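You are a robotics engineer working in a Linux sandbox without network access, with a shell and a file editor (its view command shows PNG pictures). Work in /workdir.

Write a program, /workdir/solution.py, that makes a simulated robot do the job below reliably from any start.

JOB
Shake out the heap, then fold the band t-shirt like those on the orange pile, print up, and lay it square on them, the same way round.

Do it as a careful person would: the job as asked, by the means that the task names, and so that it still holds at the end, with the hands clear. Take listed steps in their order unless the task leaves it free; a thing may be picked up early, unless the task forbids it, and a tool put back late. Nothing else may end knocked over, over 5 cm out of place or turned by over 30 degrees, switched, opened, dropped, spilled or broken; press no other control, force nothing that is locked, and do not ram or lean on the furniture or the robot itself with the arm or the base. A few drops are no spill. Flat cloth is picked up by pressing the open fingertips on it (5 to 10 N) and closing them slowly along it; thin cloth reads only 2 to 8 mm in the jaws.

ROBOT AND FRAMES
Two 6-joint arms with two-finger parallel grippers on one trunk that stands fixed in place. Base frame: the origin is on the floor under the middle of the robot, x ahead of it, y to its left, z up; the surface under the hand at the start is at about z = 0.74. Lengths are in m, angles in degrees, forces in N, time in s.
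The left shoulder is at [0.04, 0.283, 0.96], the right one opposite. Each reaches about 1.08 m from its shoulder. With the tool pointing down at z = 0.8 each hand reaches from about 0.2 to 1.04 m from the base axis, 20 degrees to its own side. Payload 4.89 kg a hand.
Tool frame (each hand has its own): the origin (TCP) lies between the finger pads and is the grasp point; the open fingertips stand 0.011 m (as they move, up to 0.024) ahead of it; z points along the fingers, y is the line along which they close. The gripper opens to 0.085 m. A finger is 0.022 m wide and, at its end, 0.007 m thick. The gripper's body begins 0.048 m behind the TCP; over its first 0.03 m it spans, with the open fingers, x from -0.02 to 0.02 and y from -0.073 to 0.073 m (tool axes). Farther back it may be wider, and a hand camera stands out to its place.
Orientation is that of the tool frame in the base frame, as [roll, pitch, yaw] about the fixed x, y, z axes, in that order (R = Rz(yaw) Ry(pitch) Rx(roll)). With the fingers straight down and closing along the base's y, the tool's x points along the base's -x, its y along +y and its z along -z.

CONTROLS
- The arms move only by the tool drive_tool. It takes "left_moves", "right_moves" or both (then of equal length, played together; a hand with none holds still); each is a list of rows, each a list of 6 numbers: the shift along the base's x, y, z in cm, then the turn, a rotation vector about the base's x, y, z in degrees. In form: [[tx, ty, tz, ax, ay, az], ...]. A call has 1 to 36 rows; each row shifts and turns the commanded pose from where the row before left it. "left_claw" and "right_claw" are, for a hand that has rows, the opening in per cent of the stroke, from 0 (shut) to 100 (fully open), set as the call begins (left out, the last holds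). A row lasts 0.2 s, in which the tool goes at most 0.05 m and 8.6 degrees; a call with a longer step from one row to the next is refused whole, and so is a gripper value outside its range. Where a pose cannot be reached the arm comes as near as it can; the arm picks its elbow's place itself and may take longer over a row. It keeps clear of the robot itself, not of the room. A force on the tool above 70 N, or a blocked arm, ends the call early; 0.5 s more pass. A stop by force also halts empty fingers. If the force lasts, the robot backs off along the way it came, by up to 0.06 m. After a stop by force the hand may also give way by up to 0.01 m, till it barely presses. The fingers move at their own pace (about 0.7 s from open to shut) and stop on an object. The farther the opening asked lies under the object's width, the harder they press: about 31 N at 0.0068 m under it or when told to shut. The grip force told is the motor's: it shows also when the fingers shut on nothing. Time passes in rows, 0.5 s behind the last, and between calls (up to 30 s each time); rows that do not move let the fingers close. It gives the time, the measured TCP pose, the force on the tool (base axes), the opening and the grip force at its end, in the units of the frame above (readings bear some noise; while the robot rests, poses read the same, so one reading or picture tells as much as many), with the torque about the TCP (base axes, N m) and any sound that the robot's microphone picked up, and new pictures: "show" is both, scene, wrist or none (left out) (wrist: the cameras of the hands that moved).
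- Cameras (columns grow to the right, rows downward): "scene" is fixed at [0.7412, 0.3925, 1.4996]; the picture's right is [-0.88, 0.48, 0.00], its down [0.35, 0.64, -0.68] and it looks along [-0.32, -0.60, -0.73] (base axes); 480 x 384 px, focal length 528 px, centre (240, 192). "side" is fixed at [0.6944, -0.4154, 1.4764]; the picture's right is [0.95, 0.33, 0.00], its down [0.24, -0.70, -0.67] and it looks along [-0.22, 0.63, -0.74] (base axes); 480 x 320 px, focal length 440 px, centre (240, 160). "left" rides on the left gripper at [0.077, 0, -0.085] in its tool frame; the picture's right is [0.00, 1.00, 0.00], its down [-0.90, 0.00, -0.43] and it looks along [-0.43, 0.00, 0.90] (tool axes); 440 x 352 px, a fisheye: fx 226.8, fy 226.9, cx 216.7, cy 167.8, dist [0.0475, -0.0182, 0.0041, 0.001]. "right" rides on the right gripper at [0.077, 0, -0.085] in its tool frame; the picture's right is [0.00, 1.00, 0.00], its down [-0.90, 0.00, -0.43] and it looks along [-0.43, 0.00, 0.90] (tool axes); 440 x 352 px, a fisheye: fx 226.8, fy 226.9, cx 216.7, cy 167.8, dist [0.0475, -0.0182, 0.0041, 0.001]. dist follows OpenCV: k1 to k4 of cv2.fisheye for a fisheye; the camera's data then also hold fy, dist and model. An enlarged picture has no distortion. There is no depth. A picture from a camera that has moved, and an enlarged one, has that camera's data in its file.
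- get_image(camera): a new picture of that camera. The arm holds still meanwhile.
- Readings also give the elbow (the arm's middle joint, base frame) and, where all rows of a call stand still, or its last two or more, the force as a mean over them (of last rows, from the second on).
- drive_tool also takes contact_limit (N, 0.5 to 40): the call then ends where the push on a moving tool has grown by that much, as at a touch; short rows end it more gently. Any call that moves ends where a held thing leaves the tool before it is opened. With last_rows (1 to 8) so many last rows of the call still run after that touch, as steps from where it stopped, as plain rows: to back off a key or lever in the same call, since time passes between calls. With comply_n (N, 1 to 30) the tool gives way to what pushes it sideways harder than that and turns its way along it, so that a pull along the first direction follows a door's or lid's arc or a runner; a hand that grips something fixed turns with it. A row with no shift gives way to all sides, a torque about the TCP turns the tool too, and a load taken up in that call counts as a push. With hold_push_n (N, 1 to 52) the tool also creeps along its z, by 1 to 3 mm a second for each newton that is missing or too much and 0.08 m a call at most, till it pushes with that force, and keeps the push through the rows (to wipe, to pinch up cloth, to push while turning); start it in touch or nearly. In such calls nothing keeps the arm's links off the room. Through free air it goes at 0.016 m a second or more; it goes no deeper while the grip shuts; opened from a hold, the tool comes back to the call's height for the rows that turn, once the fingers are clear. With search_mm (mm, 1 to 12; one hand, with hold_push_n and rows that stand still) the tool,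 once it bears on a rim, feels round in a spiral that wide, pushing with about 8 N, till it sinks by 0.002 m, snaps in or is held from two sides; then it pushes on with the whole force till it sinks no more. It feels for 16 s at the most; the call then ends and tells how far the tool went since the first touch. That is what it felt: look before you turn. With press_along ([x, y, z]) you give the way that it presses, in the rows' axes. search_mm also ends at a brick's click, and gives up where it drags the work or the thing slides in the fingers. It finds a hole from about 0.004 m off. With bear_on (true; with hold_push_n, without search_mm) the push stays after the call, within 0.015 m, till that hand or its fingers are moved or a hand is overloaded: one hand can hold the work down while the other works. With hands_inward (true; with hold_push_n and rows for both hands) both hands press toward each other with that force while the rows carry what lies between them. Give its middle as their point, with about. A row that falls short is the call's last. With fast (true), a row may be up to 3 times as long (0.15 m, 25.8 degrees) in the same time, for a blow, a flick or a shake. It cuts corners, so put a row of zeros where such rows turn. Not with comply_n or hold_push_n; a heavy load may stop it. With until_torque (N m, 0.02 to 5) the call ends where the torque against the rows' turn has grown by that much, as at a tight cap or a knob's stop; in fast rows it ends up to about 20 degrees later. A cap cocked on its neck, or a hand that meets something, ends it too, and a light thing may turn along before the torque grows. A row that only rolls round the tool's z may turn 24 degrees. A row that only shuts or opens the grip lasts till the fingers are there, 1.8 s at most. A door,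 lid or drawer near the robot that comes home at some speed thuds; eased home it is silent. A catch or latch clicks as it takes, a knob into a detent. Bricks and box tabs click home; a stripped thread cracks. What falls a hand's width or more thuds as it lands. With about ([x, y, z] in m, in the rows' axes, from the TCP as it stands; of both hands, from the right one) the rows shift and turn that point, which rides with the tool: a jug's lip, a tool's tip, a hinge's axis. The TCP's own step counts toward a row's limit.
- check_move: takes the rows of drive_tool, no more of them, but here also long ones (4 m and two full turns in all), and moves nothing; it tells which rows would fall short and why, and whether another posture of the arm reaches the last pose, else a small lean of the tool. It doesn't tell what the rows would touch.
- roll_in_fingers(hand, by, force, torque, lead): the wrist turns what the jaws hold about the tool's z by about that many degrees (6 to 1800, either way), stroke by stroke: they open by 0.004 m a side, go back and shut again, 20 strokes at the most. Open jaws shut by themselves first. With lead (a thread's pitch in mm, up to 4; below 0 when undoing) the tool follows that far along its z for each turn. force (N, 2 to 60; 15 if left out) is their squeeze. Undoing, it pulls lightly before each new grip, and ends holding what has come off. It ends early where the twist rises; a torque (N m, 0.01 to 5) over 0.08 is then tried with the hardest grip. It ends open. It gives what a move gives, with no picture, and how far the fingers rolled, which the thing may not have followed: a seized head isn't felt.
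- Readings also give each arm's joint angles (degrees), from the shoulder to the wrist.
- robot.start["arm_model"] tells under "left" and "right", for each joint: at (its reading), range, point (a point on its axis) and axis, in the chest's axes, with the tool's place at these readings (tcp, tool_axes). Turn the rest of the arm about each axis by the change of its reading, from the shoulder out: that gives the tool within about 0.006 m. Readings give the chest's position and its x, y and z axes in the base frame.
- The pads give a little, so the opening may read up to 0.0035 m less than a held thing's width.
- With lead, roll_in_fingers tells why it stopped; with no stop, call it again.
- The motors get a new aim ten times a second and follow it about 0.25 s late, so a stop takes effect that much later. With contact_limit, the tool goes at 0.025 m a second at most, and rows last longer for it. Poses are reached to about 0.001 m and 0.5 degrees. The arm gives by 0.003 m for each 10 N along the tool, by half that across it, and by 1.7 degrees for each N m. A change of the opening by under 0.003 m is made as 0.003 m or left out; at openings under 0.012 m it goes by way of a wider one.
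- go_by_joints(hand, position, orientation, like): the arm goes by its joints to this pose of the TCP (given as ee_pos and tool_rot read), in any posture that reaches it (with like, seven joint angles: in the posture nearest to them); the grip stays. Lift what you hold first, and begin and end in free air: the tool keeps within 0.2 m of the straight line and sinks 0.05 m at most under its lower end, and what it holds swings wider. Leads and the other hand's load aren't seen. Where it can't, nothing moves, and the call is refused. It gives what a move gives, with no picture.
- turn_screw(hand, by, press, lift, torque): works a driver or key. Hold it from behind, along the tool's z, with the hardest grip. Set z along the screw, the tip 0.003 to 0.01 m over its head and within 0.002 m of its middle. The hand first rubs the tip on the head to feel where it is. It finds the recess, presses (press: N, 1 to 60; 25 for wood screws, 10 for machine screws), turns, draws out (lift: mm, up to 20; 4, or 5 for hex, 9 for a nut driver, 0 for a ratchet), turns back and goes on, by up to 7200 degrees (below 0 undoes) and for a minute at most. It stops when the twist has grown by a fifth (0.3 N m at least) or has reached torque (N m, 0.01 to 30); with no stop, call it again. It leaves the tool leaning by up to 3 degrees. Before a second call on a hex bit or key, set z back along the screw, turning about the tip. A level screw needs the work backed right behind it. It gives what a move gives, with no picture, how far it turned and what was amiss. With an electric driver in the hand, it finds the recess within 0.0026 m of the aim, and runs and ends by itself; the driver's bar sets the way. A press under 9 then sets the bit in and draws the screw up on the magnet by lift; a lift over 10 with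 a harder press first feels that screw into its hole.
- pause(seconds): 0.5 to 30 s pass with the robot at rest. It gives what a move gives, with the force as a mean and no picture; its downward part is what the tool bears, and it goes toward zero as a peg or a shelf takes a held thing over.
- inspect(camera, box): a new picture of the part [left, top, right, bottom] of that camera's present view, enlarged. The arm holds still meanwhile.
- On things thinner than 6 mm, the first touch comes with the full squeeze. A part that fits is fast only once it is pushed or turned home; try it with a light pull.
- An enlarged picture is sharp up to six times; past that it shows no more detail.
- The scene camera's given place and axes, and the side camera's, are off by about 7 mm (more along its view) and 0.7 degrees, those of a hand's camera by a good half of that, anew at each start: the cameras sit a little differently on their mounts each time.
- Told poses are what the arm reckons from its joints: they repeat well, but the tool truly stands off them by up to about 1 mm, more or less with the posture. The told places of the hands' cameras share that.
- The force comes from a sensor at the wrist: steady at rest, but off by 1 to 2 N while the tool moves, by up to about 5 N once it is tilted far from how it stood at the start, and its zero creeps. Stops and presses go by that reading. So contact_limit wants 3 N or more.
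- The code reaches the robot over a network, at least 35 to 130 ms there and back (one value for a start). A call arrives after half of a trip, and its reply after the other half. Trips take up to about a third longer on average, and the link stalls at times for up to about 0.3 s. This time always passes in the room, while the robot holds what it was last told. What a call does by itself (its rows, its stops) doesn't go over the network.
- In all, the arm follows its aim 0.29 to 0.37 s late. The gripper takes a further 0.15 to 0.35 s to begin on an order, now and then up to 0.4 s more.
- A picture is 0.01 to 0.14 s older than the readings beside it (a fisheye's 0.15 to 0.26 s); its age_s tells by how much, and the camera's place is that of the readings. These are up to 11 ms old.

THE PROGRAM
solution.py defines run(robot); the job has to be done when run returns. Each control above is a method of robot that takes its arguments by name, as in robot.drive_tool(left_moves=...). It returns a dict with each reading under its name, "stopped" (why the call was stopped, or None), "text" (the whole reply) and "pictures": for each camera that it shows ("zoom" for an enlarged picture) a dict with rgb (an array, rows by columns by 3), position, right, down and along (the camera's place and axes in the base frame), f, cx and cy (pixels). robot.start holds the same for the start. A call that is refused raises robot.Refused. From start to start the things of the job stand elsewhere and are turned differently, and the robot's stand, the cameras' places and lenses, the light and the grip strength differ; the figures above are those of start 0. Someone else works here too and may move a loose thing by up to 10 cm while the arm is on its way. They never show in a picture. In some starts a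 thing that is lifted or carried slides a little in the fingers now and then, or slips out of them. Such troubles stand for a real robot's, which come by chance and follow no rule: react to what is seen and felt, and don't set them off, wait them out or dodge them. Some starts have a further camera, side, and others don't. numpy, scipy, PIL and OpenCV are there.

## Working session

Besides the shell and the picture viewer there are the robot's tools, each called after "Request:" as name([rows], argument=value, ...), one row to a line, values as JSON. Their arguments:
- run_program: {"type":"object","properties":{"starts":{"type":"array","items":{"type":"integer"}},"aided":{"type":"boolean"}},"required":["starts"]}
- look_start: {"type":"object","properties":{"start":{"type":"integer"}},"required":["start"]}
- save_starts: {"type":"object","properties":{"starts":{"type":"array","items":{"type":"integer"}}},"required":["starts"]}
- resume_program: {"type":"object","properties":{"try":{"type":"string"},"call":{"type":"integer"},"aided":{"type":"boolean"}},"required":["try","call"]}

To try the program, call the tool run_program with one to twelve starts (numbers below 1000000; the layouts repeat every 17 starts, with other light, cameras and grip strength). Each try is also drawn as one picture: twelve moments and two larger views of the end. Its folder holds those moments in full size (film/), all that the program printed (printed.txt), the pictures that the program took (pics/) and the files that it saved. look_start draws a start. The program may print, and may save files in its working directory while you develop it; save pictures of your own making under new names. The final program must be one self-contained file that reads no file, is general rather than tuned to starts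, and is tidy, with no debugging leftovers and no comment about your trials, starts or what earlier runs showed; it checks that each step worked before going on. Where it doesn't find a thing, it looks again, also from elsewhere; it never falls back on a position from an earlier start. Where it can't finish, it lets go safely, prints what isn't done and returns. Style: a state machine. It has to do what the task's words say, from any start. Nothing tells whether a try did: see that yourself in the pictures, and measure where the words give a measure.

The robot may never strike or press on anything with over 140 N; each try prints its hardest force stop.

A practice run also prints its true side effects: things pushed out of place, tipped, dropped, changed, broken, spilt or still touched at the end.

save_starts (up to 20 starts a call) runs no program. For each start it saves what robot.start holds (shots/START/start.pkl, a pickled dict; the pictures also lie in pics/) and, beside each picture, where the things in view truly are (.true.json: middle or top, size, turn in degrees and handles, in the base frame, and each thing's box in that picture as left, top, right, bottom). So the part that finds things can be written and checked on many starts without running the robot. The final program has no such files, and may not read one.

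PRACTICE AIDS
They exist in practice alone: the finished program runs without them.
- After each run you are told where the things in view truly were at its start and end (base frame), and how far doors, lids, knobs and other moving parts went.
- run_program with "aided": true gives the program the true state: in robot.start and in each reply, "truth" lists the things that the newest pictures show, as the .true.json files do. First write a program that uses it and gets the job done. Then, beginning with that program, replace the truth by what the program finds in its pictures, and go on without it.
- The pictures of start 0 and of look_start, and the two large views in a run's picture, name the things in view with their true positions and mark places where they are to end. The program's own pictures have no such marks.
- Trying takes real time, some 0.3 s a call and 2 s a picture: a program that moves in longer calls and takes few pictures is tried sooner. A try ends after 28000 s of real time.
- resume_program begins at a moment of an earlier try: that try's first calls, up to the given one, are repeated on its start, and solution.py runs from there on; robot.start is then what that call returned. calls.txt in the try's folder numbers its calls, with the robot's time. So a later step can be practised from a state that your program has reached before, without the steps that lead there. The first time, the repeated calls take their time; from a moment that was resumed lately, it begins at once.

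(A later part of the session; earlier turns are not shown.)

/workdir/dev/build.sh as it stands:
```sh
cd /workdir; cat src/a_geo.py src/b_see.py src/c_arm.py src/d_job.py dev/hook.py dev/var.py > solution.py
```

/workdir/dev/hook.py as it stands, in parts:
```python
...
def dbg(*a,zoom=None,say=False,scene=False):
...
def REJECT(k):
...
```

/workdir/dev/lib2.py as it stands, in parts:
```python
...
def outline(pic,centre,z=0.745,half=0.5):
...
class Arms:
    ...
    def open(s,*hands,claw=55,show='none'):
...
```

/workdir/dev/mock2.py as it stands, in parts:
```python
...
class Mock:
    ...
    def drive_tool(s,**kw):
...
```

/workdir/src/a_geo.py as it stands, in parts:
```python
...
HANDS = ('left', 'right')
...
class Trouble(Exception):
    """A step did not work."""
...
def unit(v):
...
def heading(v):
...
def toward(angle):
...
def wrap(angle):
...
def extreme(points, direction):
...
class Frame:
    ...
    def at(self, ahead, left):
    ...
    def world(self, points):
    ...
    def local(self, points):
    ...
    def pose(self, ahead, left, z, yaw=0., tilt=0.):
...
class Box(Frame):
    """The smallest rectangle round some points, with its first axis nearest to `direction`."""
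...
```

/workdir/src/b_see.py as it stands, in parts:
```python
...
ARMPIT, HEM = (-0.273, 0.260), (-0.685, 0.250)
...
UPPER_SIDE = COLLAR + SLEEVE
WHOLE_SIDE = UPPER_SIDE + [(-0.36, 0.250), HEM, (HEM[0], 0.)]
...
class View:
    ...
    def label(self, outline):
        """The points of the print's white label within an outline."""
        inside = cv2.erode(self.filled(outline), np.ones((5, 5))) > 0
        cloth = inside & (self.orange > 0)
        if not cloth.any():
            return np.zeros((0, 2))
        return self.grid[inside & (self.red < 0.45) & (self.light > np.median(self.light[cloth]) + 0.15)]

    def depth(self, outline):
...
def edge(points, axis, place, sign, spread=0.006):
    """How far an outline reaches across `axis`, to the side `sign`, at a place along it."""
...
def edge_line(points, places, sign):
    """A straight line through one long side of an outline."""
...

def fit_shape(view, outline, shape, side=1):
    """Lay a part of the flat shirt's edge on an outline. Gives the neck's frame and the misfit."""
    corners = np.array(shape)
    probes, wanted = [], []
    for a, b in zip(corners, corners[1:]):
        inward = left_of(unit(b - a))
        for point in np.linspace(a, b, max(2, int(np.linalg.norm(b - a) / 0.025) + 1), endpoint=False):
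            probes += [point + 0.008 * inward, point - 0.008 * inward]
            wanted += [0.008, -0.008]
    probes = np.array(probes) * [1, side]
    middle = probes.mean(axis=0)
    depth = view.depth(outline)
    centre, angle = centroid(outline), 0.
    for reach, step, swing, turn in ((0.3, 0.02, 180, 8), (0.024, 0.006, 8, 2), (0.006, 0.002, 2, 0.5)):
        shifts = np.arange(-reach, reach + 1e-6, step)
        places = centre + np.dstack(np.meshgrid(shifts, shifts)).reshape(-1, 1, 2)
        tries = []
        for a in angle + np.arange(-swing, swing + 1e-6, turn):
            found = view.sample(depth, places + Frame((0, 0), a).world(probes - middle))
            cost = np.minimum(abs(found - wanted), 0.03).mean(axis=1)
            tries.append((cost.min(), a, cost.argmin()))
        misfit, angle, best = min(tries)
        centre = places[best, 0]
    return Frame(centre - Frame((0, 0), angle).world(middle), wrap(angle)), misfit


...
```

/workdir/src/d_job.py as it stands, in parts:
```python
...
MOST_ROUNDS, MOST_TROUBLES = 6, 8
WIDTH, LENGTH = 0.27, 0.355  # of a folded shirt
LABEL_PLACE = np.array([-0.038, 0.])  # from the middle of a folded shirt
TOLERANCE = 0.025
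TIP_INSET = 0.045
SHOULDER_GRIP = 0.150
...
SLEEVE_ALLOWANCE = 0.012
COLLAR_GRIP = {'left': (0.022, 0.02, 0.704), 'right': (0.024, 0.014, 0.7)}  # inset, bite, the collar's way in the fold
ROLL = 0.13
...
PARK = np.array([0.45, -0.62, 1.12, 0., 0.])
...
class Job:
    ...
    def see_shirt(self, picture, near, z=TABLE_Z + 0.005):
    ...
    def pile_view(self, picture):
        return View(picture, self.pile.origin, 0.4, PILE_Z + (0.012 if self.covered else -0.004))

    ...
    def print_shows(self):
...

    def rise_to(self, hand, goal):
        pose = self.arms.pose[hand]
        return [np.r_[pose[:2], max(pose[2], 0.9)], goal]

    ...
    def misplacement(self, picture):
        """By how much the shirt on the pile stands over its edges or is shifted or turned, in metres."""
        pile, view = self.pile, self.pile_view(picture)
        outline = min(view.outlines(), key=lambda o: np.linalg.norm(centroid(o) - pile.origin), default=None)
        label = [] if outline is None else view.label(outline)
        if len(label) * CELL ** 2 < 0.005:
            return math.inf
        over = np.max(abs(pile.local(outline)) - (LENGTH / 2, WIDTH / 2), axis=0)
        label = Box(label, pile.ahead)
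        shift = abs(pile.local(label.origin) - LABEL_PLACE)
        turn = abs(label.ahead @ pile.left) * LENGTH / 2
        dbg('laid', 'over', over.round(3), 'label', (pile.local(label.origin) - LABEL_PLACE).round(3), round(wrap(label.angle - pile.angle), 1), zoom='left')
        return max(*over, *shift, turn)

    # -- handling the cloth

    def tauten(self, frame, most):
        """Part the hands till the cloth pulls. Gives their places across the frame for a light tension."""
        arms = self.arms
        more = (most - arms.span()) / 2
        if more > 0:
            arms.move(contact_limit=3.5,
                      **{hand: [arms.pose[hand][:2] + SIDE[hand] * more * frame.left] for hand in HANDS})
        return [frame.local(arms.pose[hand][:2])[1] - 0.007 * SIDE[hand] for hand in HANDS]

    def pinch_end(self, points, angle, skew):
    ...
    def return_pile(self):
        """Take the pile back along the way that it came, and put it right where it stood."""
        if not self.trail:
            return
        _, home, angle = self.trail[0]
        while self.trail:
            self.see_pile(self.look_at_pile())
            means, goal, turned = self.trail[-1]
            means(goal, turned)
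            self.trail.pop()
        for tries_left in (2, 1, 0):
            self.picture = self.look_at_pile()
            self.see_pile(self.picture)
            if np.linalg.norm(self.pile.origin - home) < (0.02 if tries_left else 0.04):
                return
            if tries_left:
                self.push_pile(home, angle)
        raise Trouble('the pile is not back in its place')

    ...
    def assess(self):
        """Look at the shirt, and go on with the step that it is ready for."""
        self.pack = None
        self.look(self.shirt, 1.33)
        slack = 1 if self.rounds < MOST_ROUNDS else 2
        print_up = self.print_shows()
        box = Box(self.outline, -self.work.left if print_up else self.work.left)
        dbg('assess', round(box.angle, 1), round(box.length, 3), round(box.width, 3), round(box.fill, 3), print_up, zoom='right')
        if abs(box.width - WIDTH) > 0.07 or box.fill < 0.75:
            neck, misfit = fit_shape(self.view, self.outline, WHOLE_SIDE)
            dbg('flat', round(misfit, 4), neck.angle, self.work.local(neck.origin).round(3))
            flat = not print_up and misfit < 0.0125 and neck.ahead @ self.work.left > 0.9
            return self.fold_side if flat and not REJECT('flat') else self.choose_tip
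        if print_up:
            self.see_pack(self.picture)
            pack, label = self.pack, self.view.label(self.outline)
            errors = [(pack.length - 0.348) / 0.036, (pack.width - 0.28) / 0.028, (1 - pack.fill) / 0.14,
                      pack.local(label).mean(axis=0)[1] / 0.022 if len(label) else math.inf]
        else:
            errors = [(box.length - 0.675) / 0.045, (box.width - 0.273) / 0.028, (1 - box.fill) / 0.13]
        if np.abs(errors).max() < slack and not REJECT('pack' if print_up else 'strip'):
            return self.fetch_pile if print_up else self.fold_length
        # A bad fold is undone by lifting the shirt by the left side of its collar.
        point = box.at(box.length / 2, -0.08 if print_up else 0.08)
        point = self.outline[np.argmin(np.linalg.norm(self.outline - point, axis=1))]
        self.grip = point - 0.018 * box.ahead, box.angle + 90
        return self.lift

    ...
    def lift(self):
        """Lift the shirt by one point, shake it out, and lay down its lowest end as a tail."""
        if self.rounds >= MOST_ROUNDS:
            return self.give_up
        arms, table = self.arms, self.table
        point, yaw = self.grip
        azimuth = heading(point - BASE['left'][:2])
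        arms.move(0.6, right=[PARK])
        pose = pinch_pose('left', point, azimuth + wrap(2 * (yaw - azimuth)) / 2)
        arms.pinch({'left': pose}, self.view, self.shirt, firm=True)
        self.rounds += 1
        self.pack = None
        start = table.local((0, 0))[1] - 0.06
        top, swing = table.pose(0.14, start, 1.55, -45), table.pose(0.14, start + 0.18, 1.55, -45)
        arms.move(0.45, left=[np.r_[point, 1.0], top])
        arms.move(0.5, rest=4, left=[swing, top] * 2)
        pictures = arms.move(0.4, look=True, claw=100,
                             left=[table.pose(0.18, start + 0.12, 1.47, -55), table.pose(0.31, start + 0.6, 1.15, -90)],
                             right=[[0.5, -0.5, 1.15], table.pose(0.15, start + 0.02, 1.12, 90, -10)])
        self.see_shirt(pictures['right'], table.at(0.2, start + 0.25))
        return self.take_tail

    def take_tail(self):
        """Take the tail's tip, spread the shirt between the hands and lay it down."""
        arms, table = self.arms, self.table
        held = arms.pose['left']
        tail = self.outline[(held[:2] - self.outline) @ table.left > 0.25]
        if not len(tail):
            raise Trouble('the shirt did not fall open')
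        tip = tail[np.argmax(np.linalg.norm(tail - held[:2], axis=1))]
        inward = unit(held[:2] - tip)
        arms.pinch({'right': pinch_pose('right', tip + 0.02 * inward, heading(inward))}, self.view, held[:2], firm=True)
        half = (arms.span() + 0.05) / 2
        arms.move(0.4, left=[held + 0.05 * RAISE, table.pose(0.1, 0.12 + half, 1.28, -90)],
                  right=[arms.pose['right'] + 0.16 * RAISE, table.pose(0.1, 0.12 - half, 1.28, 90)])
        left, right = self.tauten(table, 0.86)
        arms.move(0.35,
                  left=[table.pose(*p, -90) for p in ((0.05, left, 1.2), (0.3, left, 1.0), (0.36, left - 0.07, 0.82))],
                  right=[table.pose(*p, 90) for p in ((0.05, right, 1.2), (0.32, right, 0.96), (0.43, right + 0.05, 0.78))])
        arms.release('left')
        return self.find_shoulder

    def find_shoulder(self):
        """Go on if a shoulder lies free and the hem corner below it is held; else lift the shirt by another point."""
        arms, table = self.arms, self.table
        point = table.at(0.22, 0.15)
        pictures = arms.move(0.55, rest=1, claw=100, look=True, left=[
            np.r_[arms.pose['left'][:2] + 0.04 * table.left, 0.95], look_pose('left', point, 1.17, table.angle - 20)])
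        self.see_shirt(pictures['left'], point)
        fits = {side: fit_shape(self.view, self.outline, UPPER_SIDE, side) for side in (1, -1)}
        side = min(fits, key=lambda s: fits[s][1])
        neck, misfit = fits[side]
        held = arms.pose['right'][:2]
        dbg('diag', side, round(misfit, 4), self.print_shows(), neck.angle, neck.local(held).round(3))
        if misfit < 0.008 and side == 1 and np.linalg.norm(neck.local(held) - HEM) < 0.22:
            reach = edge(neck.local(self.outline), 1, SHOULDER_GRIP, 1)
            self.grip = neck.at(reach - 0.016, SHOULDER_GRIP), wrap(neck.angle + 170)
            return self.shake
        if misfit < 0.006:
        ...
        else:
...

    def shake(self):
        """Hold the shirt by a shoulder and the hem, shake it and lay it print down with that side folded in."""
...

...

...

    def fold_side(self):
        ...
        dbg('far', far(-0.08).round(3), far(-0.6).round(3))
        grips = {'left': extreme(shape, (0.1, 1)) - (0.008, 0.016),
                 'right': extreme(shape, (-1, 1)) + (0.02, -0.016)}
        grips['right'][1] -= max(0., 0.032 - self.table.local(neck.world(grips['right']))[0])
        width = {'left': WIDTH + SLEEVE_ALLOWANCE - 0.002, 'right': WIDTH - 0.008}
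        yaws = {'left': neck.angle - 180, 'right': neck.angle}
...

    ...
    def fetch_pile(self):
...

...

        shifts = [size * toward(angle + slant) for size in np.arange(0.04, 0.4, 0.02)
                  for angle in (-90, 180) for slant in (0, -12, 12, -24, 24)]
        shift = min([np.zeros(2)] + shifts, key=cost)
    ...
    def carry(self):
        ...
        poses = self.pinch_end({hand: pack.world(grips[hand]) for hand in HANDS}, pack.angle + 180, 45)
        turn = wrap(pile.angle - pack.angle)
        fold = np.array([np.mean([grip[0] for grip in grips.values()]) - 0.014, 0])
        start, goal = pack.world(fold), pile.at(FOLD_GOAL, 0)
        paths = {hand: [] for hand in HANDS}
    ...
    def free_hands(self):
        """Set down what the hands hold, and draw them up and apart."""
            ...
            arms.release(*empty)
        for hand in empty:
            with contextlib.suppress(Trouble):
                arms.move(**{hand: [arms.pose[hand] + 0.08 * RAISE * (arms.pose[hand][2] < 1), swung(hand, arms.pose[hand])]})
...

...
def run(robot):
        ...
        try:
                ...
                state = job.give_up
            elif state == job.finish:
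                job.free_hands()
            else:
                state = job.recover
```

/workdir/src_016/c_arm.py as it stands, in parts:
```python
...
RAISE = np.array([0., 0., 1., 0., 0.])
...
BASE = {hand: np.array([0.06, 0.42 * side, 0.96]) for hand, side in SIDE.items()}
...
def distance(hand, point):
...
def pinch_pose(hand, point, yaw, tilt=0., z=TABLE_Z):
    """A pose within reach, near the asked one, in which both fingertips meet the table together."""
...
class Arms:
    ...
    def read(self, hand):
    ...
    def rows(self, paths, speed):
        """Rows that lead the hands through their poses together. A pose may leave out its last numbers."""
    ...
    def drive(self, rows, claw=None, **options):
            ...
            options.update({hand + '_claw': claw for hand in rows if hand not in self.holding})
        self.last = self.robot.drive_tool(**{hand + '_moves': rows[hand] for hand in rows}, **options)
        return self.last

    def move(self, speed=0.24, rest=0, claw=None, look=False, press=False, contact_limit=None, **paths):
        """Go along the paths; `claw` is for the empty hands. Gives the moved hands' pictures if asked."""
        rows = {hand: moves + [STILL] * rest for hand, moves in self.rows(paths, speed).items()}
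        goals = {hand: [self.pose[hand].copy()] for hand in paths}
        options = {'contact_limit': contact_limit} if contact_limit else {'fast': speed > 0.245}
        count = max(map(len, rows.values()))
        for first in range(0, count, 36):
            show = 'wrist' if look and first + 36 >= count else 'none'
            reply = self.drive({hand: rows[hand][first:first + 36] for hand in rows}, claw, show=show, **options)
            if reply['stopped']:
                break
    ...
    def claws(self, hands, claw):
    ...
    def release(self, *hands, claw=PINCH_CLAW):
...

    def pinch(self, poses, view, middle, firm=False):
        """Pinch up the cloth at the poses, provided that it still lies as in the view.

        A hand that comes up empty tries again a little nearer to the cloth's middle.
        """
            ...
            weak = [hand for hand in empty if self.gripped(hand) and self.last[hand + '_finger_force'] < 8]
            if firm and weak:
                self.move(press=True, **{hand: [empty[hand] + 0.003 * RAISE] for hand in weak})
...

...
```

View /tmp/a.png

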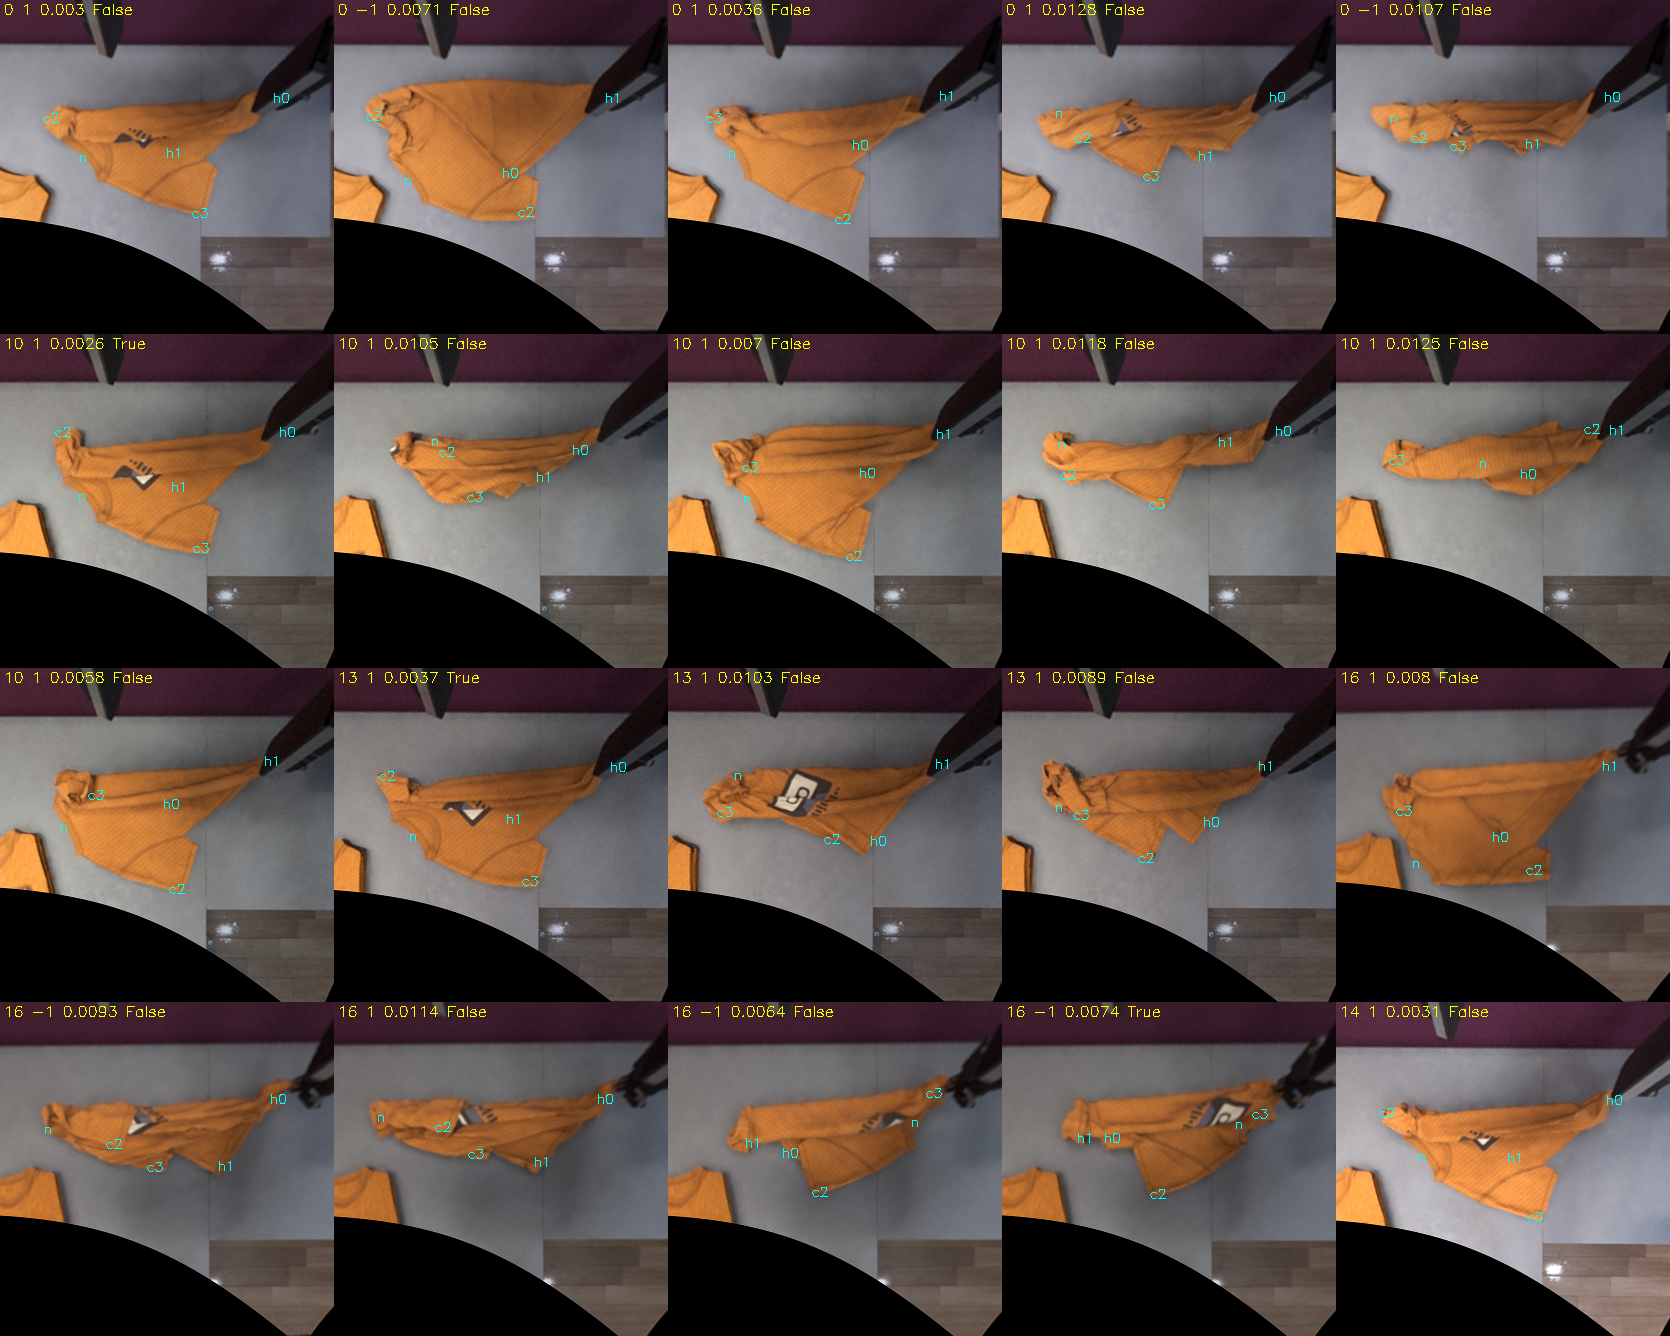

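```bash
cd /workdir && cp -r src src_017 && python - <<'EOF'
import re
def sub(path, old, new, count=1):
    s=open(path).read(); assert s.count(old)>=1, old; assert count!=1 or s.count(old)==1, ('many',old); open(path,'w').write(s.replace(old,new))
B,C,D='src/b_see.py','src/c_arm.py','src/d_job.py'
sub(B,"""        return self.grid[inside & (self.red < 0.45) & (self.light > np.median(self.light[cloth]) + 0.15)]
""","""        white = inside & (self.red < 0.45) & (self.light > np.median(self.light[cloth]) + 0.15)
        return self.grid[cv2.morphologyEx(np.uint8(white), cv2.MORPH_OPEN, np.ones((3, 3))) > 0]
""")
sub(B,'''def fit_shape(view, outline, shape, side=1):''','''def fit_shape(view, outline, shape):''')
sub(B,"    probes = np.array(probes) * [1, side]\n","    probes = np.array(probes)\n")
sub(C,"""        self.last = self.robot.drive_tool(**{hand + '_moves': rows[hand] for hand in rows}, **options)
        return self.last
""","""        try:
            self.last = self.robot.drive_tool(**{hand + '_moves': rows[hand] for hand in rows}, **options)
        except self.robot.Refused as refusal:
            raise Trouble('the controller refused a move') from refusal
        return self.last

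    def take_stock(self):
        \"\"\"Read anew where the hands are and which of them still hold the cloth.\"\"\"
        self.claws(HANDS, None)
        for hand in HANDS:
            self.read(hand)
        self.holding = set(filter(self.gripped, self.holding))
""")
sub(C,"def pinch(self, poses, view, middle, firm=False):","def pinch(self, poses, view, middle):")
sub(C,"A hand that comes up empty tries again a little nearer to the cloth's middle.","A weak grip is renewed, and a hand that comes up empty tries again a little nearer to the cloth's middle.")
sub(C,"            if firm and weak:","            if weak:")
sub(D,", firm=True","",0)
sub(D,"{'left': (0.022, 0.02, 0.704), 'right': (0.024, 0.014, 0.7)}","{'left': (0.022, 0.02, 0.724), 'right': (0.024, 0.014, 0.72)}")
sub(D,"PILE_Z + (0.012 if self.covered else -0.004)","PILE_Z + (0.018 if self.covered else -0.004)")
sub(D,"LABEL_PLACE = np.array([-0.038, 0.])","LABEL_PLACE = np.array([-0.036, 0.])")
s=open(D).read()
a=s.index("        label = Box(label, pile.ahead)"); b=s.index("    # -- handling the cloth")
s=s[:a]+"""        shift = abs(pile.local(label.mean(axis=0)) - LABEL_PLACE)
        dbg('laid', 'over', over.round(3), 'label', (pile.local(label.mean(axis=0)) - LABEL_PLACE).round(3), round(wrap(Box(label, pile.ahead).angle - pile.angle), 1), zoom='left')
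        return max(*over, *shift)

"""+s[b:]
s=s.replace("stands over its edges or is shifted or turned, in metres","stands over its edges or its print is out of place, in metres")
s=s.replace("< (0.02 if tries_left else 0.04)","< (0.03 if tries_left else 0.04)")
a=s.index("            flat = not print_up and misfit"); b=s.index("        if print_up:\n            self.see_pack")
s=s[:a]+"""            if misfit > 0.0125 or neck.ahead @ self.work.left < 0.9 or REJECT('flat'):
                return self.choose_tip
            return self.take_hem if print_up or REJECT('flip') else self.fold_side
"""+s[b:]
a=s.index("        if np.abs(errors).max() < slack"); b=s.index("    def take_tail(self):")
s=s[:a]+'''        if np.abs(errors).max() > slack or REJECT('pack' if print_up else 'strip'):
            return self.choose_tip
        return self.fetch_pile if print_up else self.fold_length

    def choose_tip(self):
        """Choose to lift the shirt where it sticks out most."""
        reached = self.outline[distance('left', self.outline) < 1.02]
        if not len(reached):
            raise Trouble('the shirt is out of reach')
        self.aim_at_tip(reached[np.argmax(np.linalg.norm(reached - self.shirt, axis=1))], TIP_INSET)
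        return self.lift

    def lift(self):
        """Lift the shirt by one point, shake it out, and lay down its lowest end as a tail."""
        if self.rounds >= MOST_ROUNDS:
            return self.give_up
        arms, table = self.arms, self.table
        point, yaw = self.grip
        azimuth = heading(point - BASE['left'][:2])
        arms.move(0.6, right=[PARK])
        arms.pinch({'left': pinch_pose('left', point, azimuth + wrap(2 * (yaw - azimuth)) / 2)}, self.view, self.shirt)
        self.rounds += 1
        self.pack = None
        backs = np.arange(0, 0.2, 0.01)
        along = table.local((0, 0))[1] - 0.06
        along -= next((b for b in backs if distance('right', table.at(0.27, along + 0.2 - b)) < 0.98), 0)
        ahead = 0.14 - next((b for b in backs if distance('left', table.at(0.14 - b, along)) < 0.84), 0)
        top, swing = table.pose(ahead, along, 1.55, -45), table.pose(ahead, along + 0.18, 1.55, -45)
        arms.move(0.45, left=[np.r_[point, 1.0], top])
        arms.move(0.5, rest=4, left=[swing, top] * 2)
        for lower in (0, 0.25):
            pictures = arms.move(0.4, look=True, claw=100, left=[
                table.pose(0.18, along + 0.12, 1.47 - lower, -55), table.pose(0.31, along + 0.6, 1.15 - lower, -90)
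            ], right=[[0.5, -0.5, 1.15], table.pose(0.15, along + 0.02, 1.12, 90, -10)])
            with contextlib.suppress(Trouble):
                self.see_shirt(pictures['right'], table.at(0.2, along + 0.25))
                if np.max((arms.pose['left'][:2] - self.outline) @ table.left) > 0.25:
                    return self.take_tail
            arms.move(0.5, left=[table.pose(0.31, along + 0.5, 1.35, -90)], right=[PARK])
            arms.move(0.4, rest=3, left=[table.pose(0.18, along + 0.05, 1.35, -55)])
        raise Trouble('the shirt did not fall open')

'''+s[b:]
s=s.replace("""        if not len(tail):
            raise Trouble('the shirt did not fall open')
        tip = tail[""","        tip = tail[")
a=s.index("        fits = {side: fit_shape(self.view, self.outline, UPPER_SIDE, side) for side in (1, -1)}\n        side = min(fits, key=lambda s: fits[s][1])\n        neck, misfit"); b=s.index("    def shake(self):")
s=s[:a]+'''        neck, misfit = fit_shape(self.view, self.outline, UPPER_SIDE)
        held = arms.pose['right'][:2]
        dbg('diag', 1, round(misfit, 4), self.print_shows(), neck.angle, neck.local(held).round(3))
        if misfit < 0.008 and np.linalg.norm(neck.local(held) - HEM) < 0.22:
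            self.aim_at_shoulder(neck)
            return self.shake
        self.aim_at_tip(extreme(self.outline, -table.ahead), 0.03)
        arms.release('right')
        arms.move(0.5, right=[arms.pose['right'] + 0.15 * RAISE])
        return self.lift

    def take_hem(self):
        """Take the near hem corner of a shirt that lies print up. Shaken by that side, it lands print down."""
        if self.rounds >= MOST_ROUNDS:
            return self.give_up
        self.rounds += 1
        neck = fit_shape(self.view, self.outline, WHOLE_SIDE)[0]
        self.aim_at_shoulder(neck)
        self.arms.pinch({'right': pinch_pose('right', self.hem_corner(neck), neck.angle)}, self.view, self.shirt)
        return self.shake

'''+s[b:]
s=s.replace('''    def rise_to(self, hand, goal):''','''    def aim_at_tip(self, tip, inset):
        inward = unit(self.shirt - tip)
        self.grip = tip + inset * inward, heading(inward)

    def aim_at_shoulder(self, neck):
        reach = edge(neck.local(self.outline), 1, SHOULDER_GRIP, 1)
        self.grip = neck.at(reach - 0.016, SHOULDER_GRIP), wrap(neck.angle + 170)

    def hem_corner(self, neck):
        """Where to pinch the near hem corner, clear of the table's edge."""
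        point = neck.world(extreme(neck.local(self.outline), (-1, 1)) + (0.02, -0.016))
        return point - neck.left * max(0., 0.032 - self.table.local(point)[0])

    def rise_to(self, hand, goal):''')
s=s.replace("""        grips = {'left': extreme(shape, (0.1, 1)) - (0.008, 0.016),
                 'right': extreme(shape, (-1, 1)) + (0.02, -0.016)}
        grips['right'][1] -= max(0., 0.032 - self.table.local(neck.world(grips['right']))[0])
""","""        grips = {'left': extreme(shape, (0.1, 1)) - (0.008, 0.016), 'right': neck.local(self.hem_corner(neck))}
""")
s=s.replace("""        shifts = [size * toward(angle + slant) for size in np.arange(0.04, 0.4, 0.02)
                  for angle in (-90, 180) for slant in (0, -12, 12, -24, 24)]""","""        shifts = [size * toward(-90 + slant) for size in np.arange(0.04, 0.4, 0.02) for slant in (0, -12, 12, -24, 24)]""")
s=s.replace("""        turn = wrap(pile.angle - pack.angle)
        fold = np.array([np.mean([grip[0] for grip in grips.values()]) - 0.014, 0])
""","""        crease = edge_line(shape[:, ::-1], np.linspace(-0.1, 0.1, 11), -1)
        turn = wrap(pile.angle - pack.angle) + math.degrees(crease[1]) + 0.5
        fold = np.array([crease(0), 0])
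        dbg('crease', round(math.degrees(crease[1]), 1), 'turn', round(turn, 1))
""")
a=s.index("        arms = self.arms\n        carrier = next("); b=s.index("        for hand in empty:\n            with contextlib")
s=s[:a]+"""        arms = self.arms
        arms.take_stock()
        carrier = next((hand for hand in HANDS if hand in arms.holding and (self.covered or arms.pose[hand][2] > 0.9)), None)
        empty = [hand for hand in HANDS if hand != carrier]
        if any(hand in arms.holding or arms.last[hand + '_opening'] < 0.03 for hand in empty):
            arms.release(*empty)
"""+s[b:]
s=s.replace("""            elif state == job.finish:
                job.free_hands()
""","""            elif state == job.finish:
                with contextlib.suppress(Trouble):
                    job.free_hands()
""")
open(D,'w').write(s)
EOF
sh dev/build.sh; sh dev/ms.sh 0 2 3 4 5 6 7 8 9 10 11 12 13 14 15 16
```

```text
0 clock 170.4 cpu 1.7
    * fetch shift [ 0.   -0.08] 0.08 place [0.585 0.251] -86.0
2 clock 172.9 cpu 1.6
    * fetch shift [ 0.   -0.04] 0.04 place [0.637 0.303] -86.3
    [78] finish/return_pile/swing_pile ... ff 0 GAP 0.034 (0, 4)
3 clock 173.1 cpu 1.7
    * fetch shift [-0.01 -0.06] 0.072 place [0.603 0.355] -72.4
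4 clock 172.4 cpu 1.6
    * fetch shift [ 0.   -0.04] 0.04 place [0.582 0.254] -86.1
5 clock 154.0 cpu 1.6
    * fetch shift [0. 0.] 0.0 place [0.632 0.299] -85.9
    [73] finish/return_pile/swing_pile ... ff 0 GAP 0.035 (0, 4)
6 clock 174.9 cpu 1.7
    * fetch shift [ 0.   -0.14] 0.14 place [0.619 0.348] -75.5
7 clock 172.9 cpu 1.7
    * fetch shift [ 0.   -0.18] 0.18 place [0.597 0.327] -86.0
    [59] fetch_pile/move_pile/swing_pi ... ff 0 GAP 0.037 (0, 4)
    [77] finish/return_pile/swing_pile ... ff 0 GAP 0.037 (0, 4)
    [78] finish/return_pile/swing_pile ... ff 0 GAP 0.035 (0, 4)
8 clock 174.2 cpu 1.7
    * fetch shift [ 0.   -0.18] 0.18 place [0.625 0.309] -82.7
    [78] finish/return_pile/swing_pile ... ff 0 GAP 0.037 (0, 4)
9 clock 176.4 cpu 1.7
    * fetch shift [ 0.   -0.12] 0.12 place [0.593 0.268] -86.0
10 clock 177.4 cpu 1.8
    * fetch shift [-0.05 -0.22] 0.266 place [0.612 0.338] -78.9
11 clock 169.9 cpu 1.7
    * fetch shift [ 0.   -0.06] 0.06 place [0.611 0.364] -73.2
12 clock 172.2 cpu 1.8
    * fetch shift [ 0.   -0.16] 0.16 place [0.568 0.372] -72.9
    [78] finish/return_pile/swing_pile ... ff 0 GAP 0.035 (0, 4)
13 clock 175.2 cpu 1.7
    [40] fold_length n21 clk 74.2 (+5. ... ff 20 GAP 0.037 (0, 4)
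    * fetch shift [ 0.   -0.22] 0.22 place [0.581 0.337] -82.7
    [59] fetch_pile/move_pile/swing_pi ... ff 0 GAP 0.033 (0, 4)
    [77] finish/return_pile/swing_pile ... ff 0 GAP 0.037 (0, 4)
    [78] finish/return_pile/swing_pile ... ff 0 GAP 0.031 (0, 4)
14 clock 156.2 cpu 1.6
    * fetch shift [0. 0.] 0.0 place [0.632 0.299] -85.9
    [73] finish/return_pile/swing_pile ... ff 0 GAP 0.035 (0, 4)
15 clock 176.6 cpu 1.7
    * fetch shift [ 0.   -0.14] 0.14 place [0.593 0.268] -86.0
16 clock 172.9 cpu 1.8
    * fetch shift [-0.02 -0.04] 0.827 place [0.585 0.4  ] -64.6
```

```bash
cd /workdir; ls; wc -l src/*.py dev/hook.py dev/var.py; cat dev/build.sh; cat dev/var.py; cat dev/hook.py
```

```text
dev
pics
runs
shots
solution.py
src
src_006
src_010
src_013
src_016
src_017
start0
   88 src/a_geo.py
  191 src/b_see.py
  264 src/c_arm.py
  603 src/d_job.py
   55 dev/hook.py
    1 dev/var.py
 1202 total
cd /workdir; cat src/a_geo.py src/b_see.py src/c_arm.py src/d_job.py dev/hook.py dev/var.py > solution.py
VAR={}


# ---- development hooks
import time
LOG=open('log.txt','w'); DEV={}
LAY={0:0.2172,1:-0.0494,2:0.1049,3:0.1436,4:0.1371,5:0.0835,6:0.1151,7:0.3316,8:0.3356,9:0.1293,10:0.4488,11:0.1902,12:0.4494,13:0.2977,14:0.1028,15:0.2201,16:0.1841}
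def log(*a): print(*a,file=LOG,flush=True)
def dbg(*a,zoom=None,say=False,scene=False):
    log('   *',*a)
    if say: print(*a)
    if scene: DEV['robot'].get_image(camera='scene')
    if zoom: DEV['robot'].inspect(camera=zoom,box=[70,0,370,220])
class Spy:
    def __init__(s,r): s.r=r; s.start=r.start; s.Refused=r.Refused; s.n=0; s.clock=r.start['clock']
    def __getattr__(s,name):
        def call(**kw):
            import sys
            t=time.time(); r=getattr(s.r,name)(**kw); s.n+=1; f=sys._getframe(1); tags=[]
            while f and f.f_code.co_name not in ('run','_run'):
                if f.f_code.co_name not in ('drive','move'): tags.append(f.f_code.co_name)
                f=f.f_back
            o=f"[{s.n}] {'/'.join(tags[::-1])}"
            if name=='drive_tool':
                o+=f" n{len(kw.get('left_moves') or kw.get('right_moves'))} clk {r['clock']} (+{r['clock']-s.clock:.1f}) real {time.time()-t:.0f}"; s.clock=r['clock']
                if r['stopped']: o+=' STOP '+r['stopped'][:120]
                for h in HANDS:
                    if h+'_moves' in kw: o+=f" | {h[0]} {r[h+'_ee_pos']} F{r[h+'_ft_force']} op {r[h+'_opening']} ff {r[h+'_finger_force']}"+(f" J{r[h+'_joint angles']}" if r['stopped'] and h+'_joint angles' in r else '')
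            else: o+=' '+name
            if name in ('drive_tool','check_move'): o+=' '+' '.join(l for l in r['text'].split('\n') if not l.startswith(('clock','left_','right_','chest','stopped')) and 'joints allow' not in l)
            for x in r.get('truth',[]) if r.get('pictures') else []:
                if 'pile' in x['name'] or 'folded' in x['name']: o+='\n      P '+str({a:b for a,b in x.items() if a not in ('box',)})
                if x['name']=='band t-shirt': o+='\n      T '+str({a:b for a,b in x.items() if a not in ('name','box')})
            log(o); return r
        return call
REJ=[]
def REJECT(k):
    if k in REJ: REJ.remove(k); log('   * REJECT',k); return True
    return False
_changed=changed
def changed(*a):
    v=_changed(*a); log('   * changed',round(float(v),3)); return v
_drive=Arms.drive
def drive(s,rows,claw=None,**o):
    import sys
    if sys._getframe(2).f_code.co_name in('fold_length','carry') and len(s.holding)==2 and not o.get('fast'):
        try:
            r=s.robot.check_move(**{h+'_moves':rows[h] for h in rows})
        except Exception as e: log('check_move',e)
    return _drive(s,rows,claw,**o)
Arms.drive=drive
_run=run
def run(robot):
    y=robot.start['left_ee_pos'][1]; k=min(LAY,key=lambda k:abs(LAY[k]-y))
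    globals().update(VAR.get(k,{})); log('layout',k,VAR.get(k)); DEV['robot']=Spy(robot)
    _run(DEV['robot'])
```

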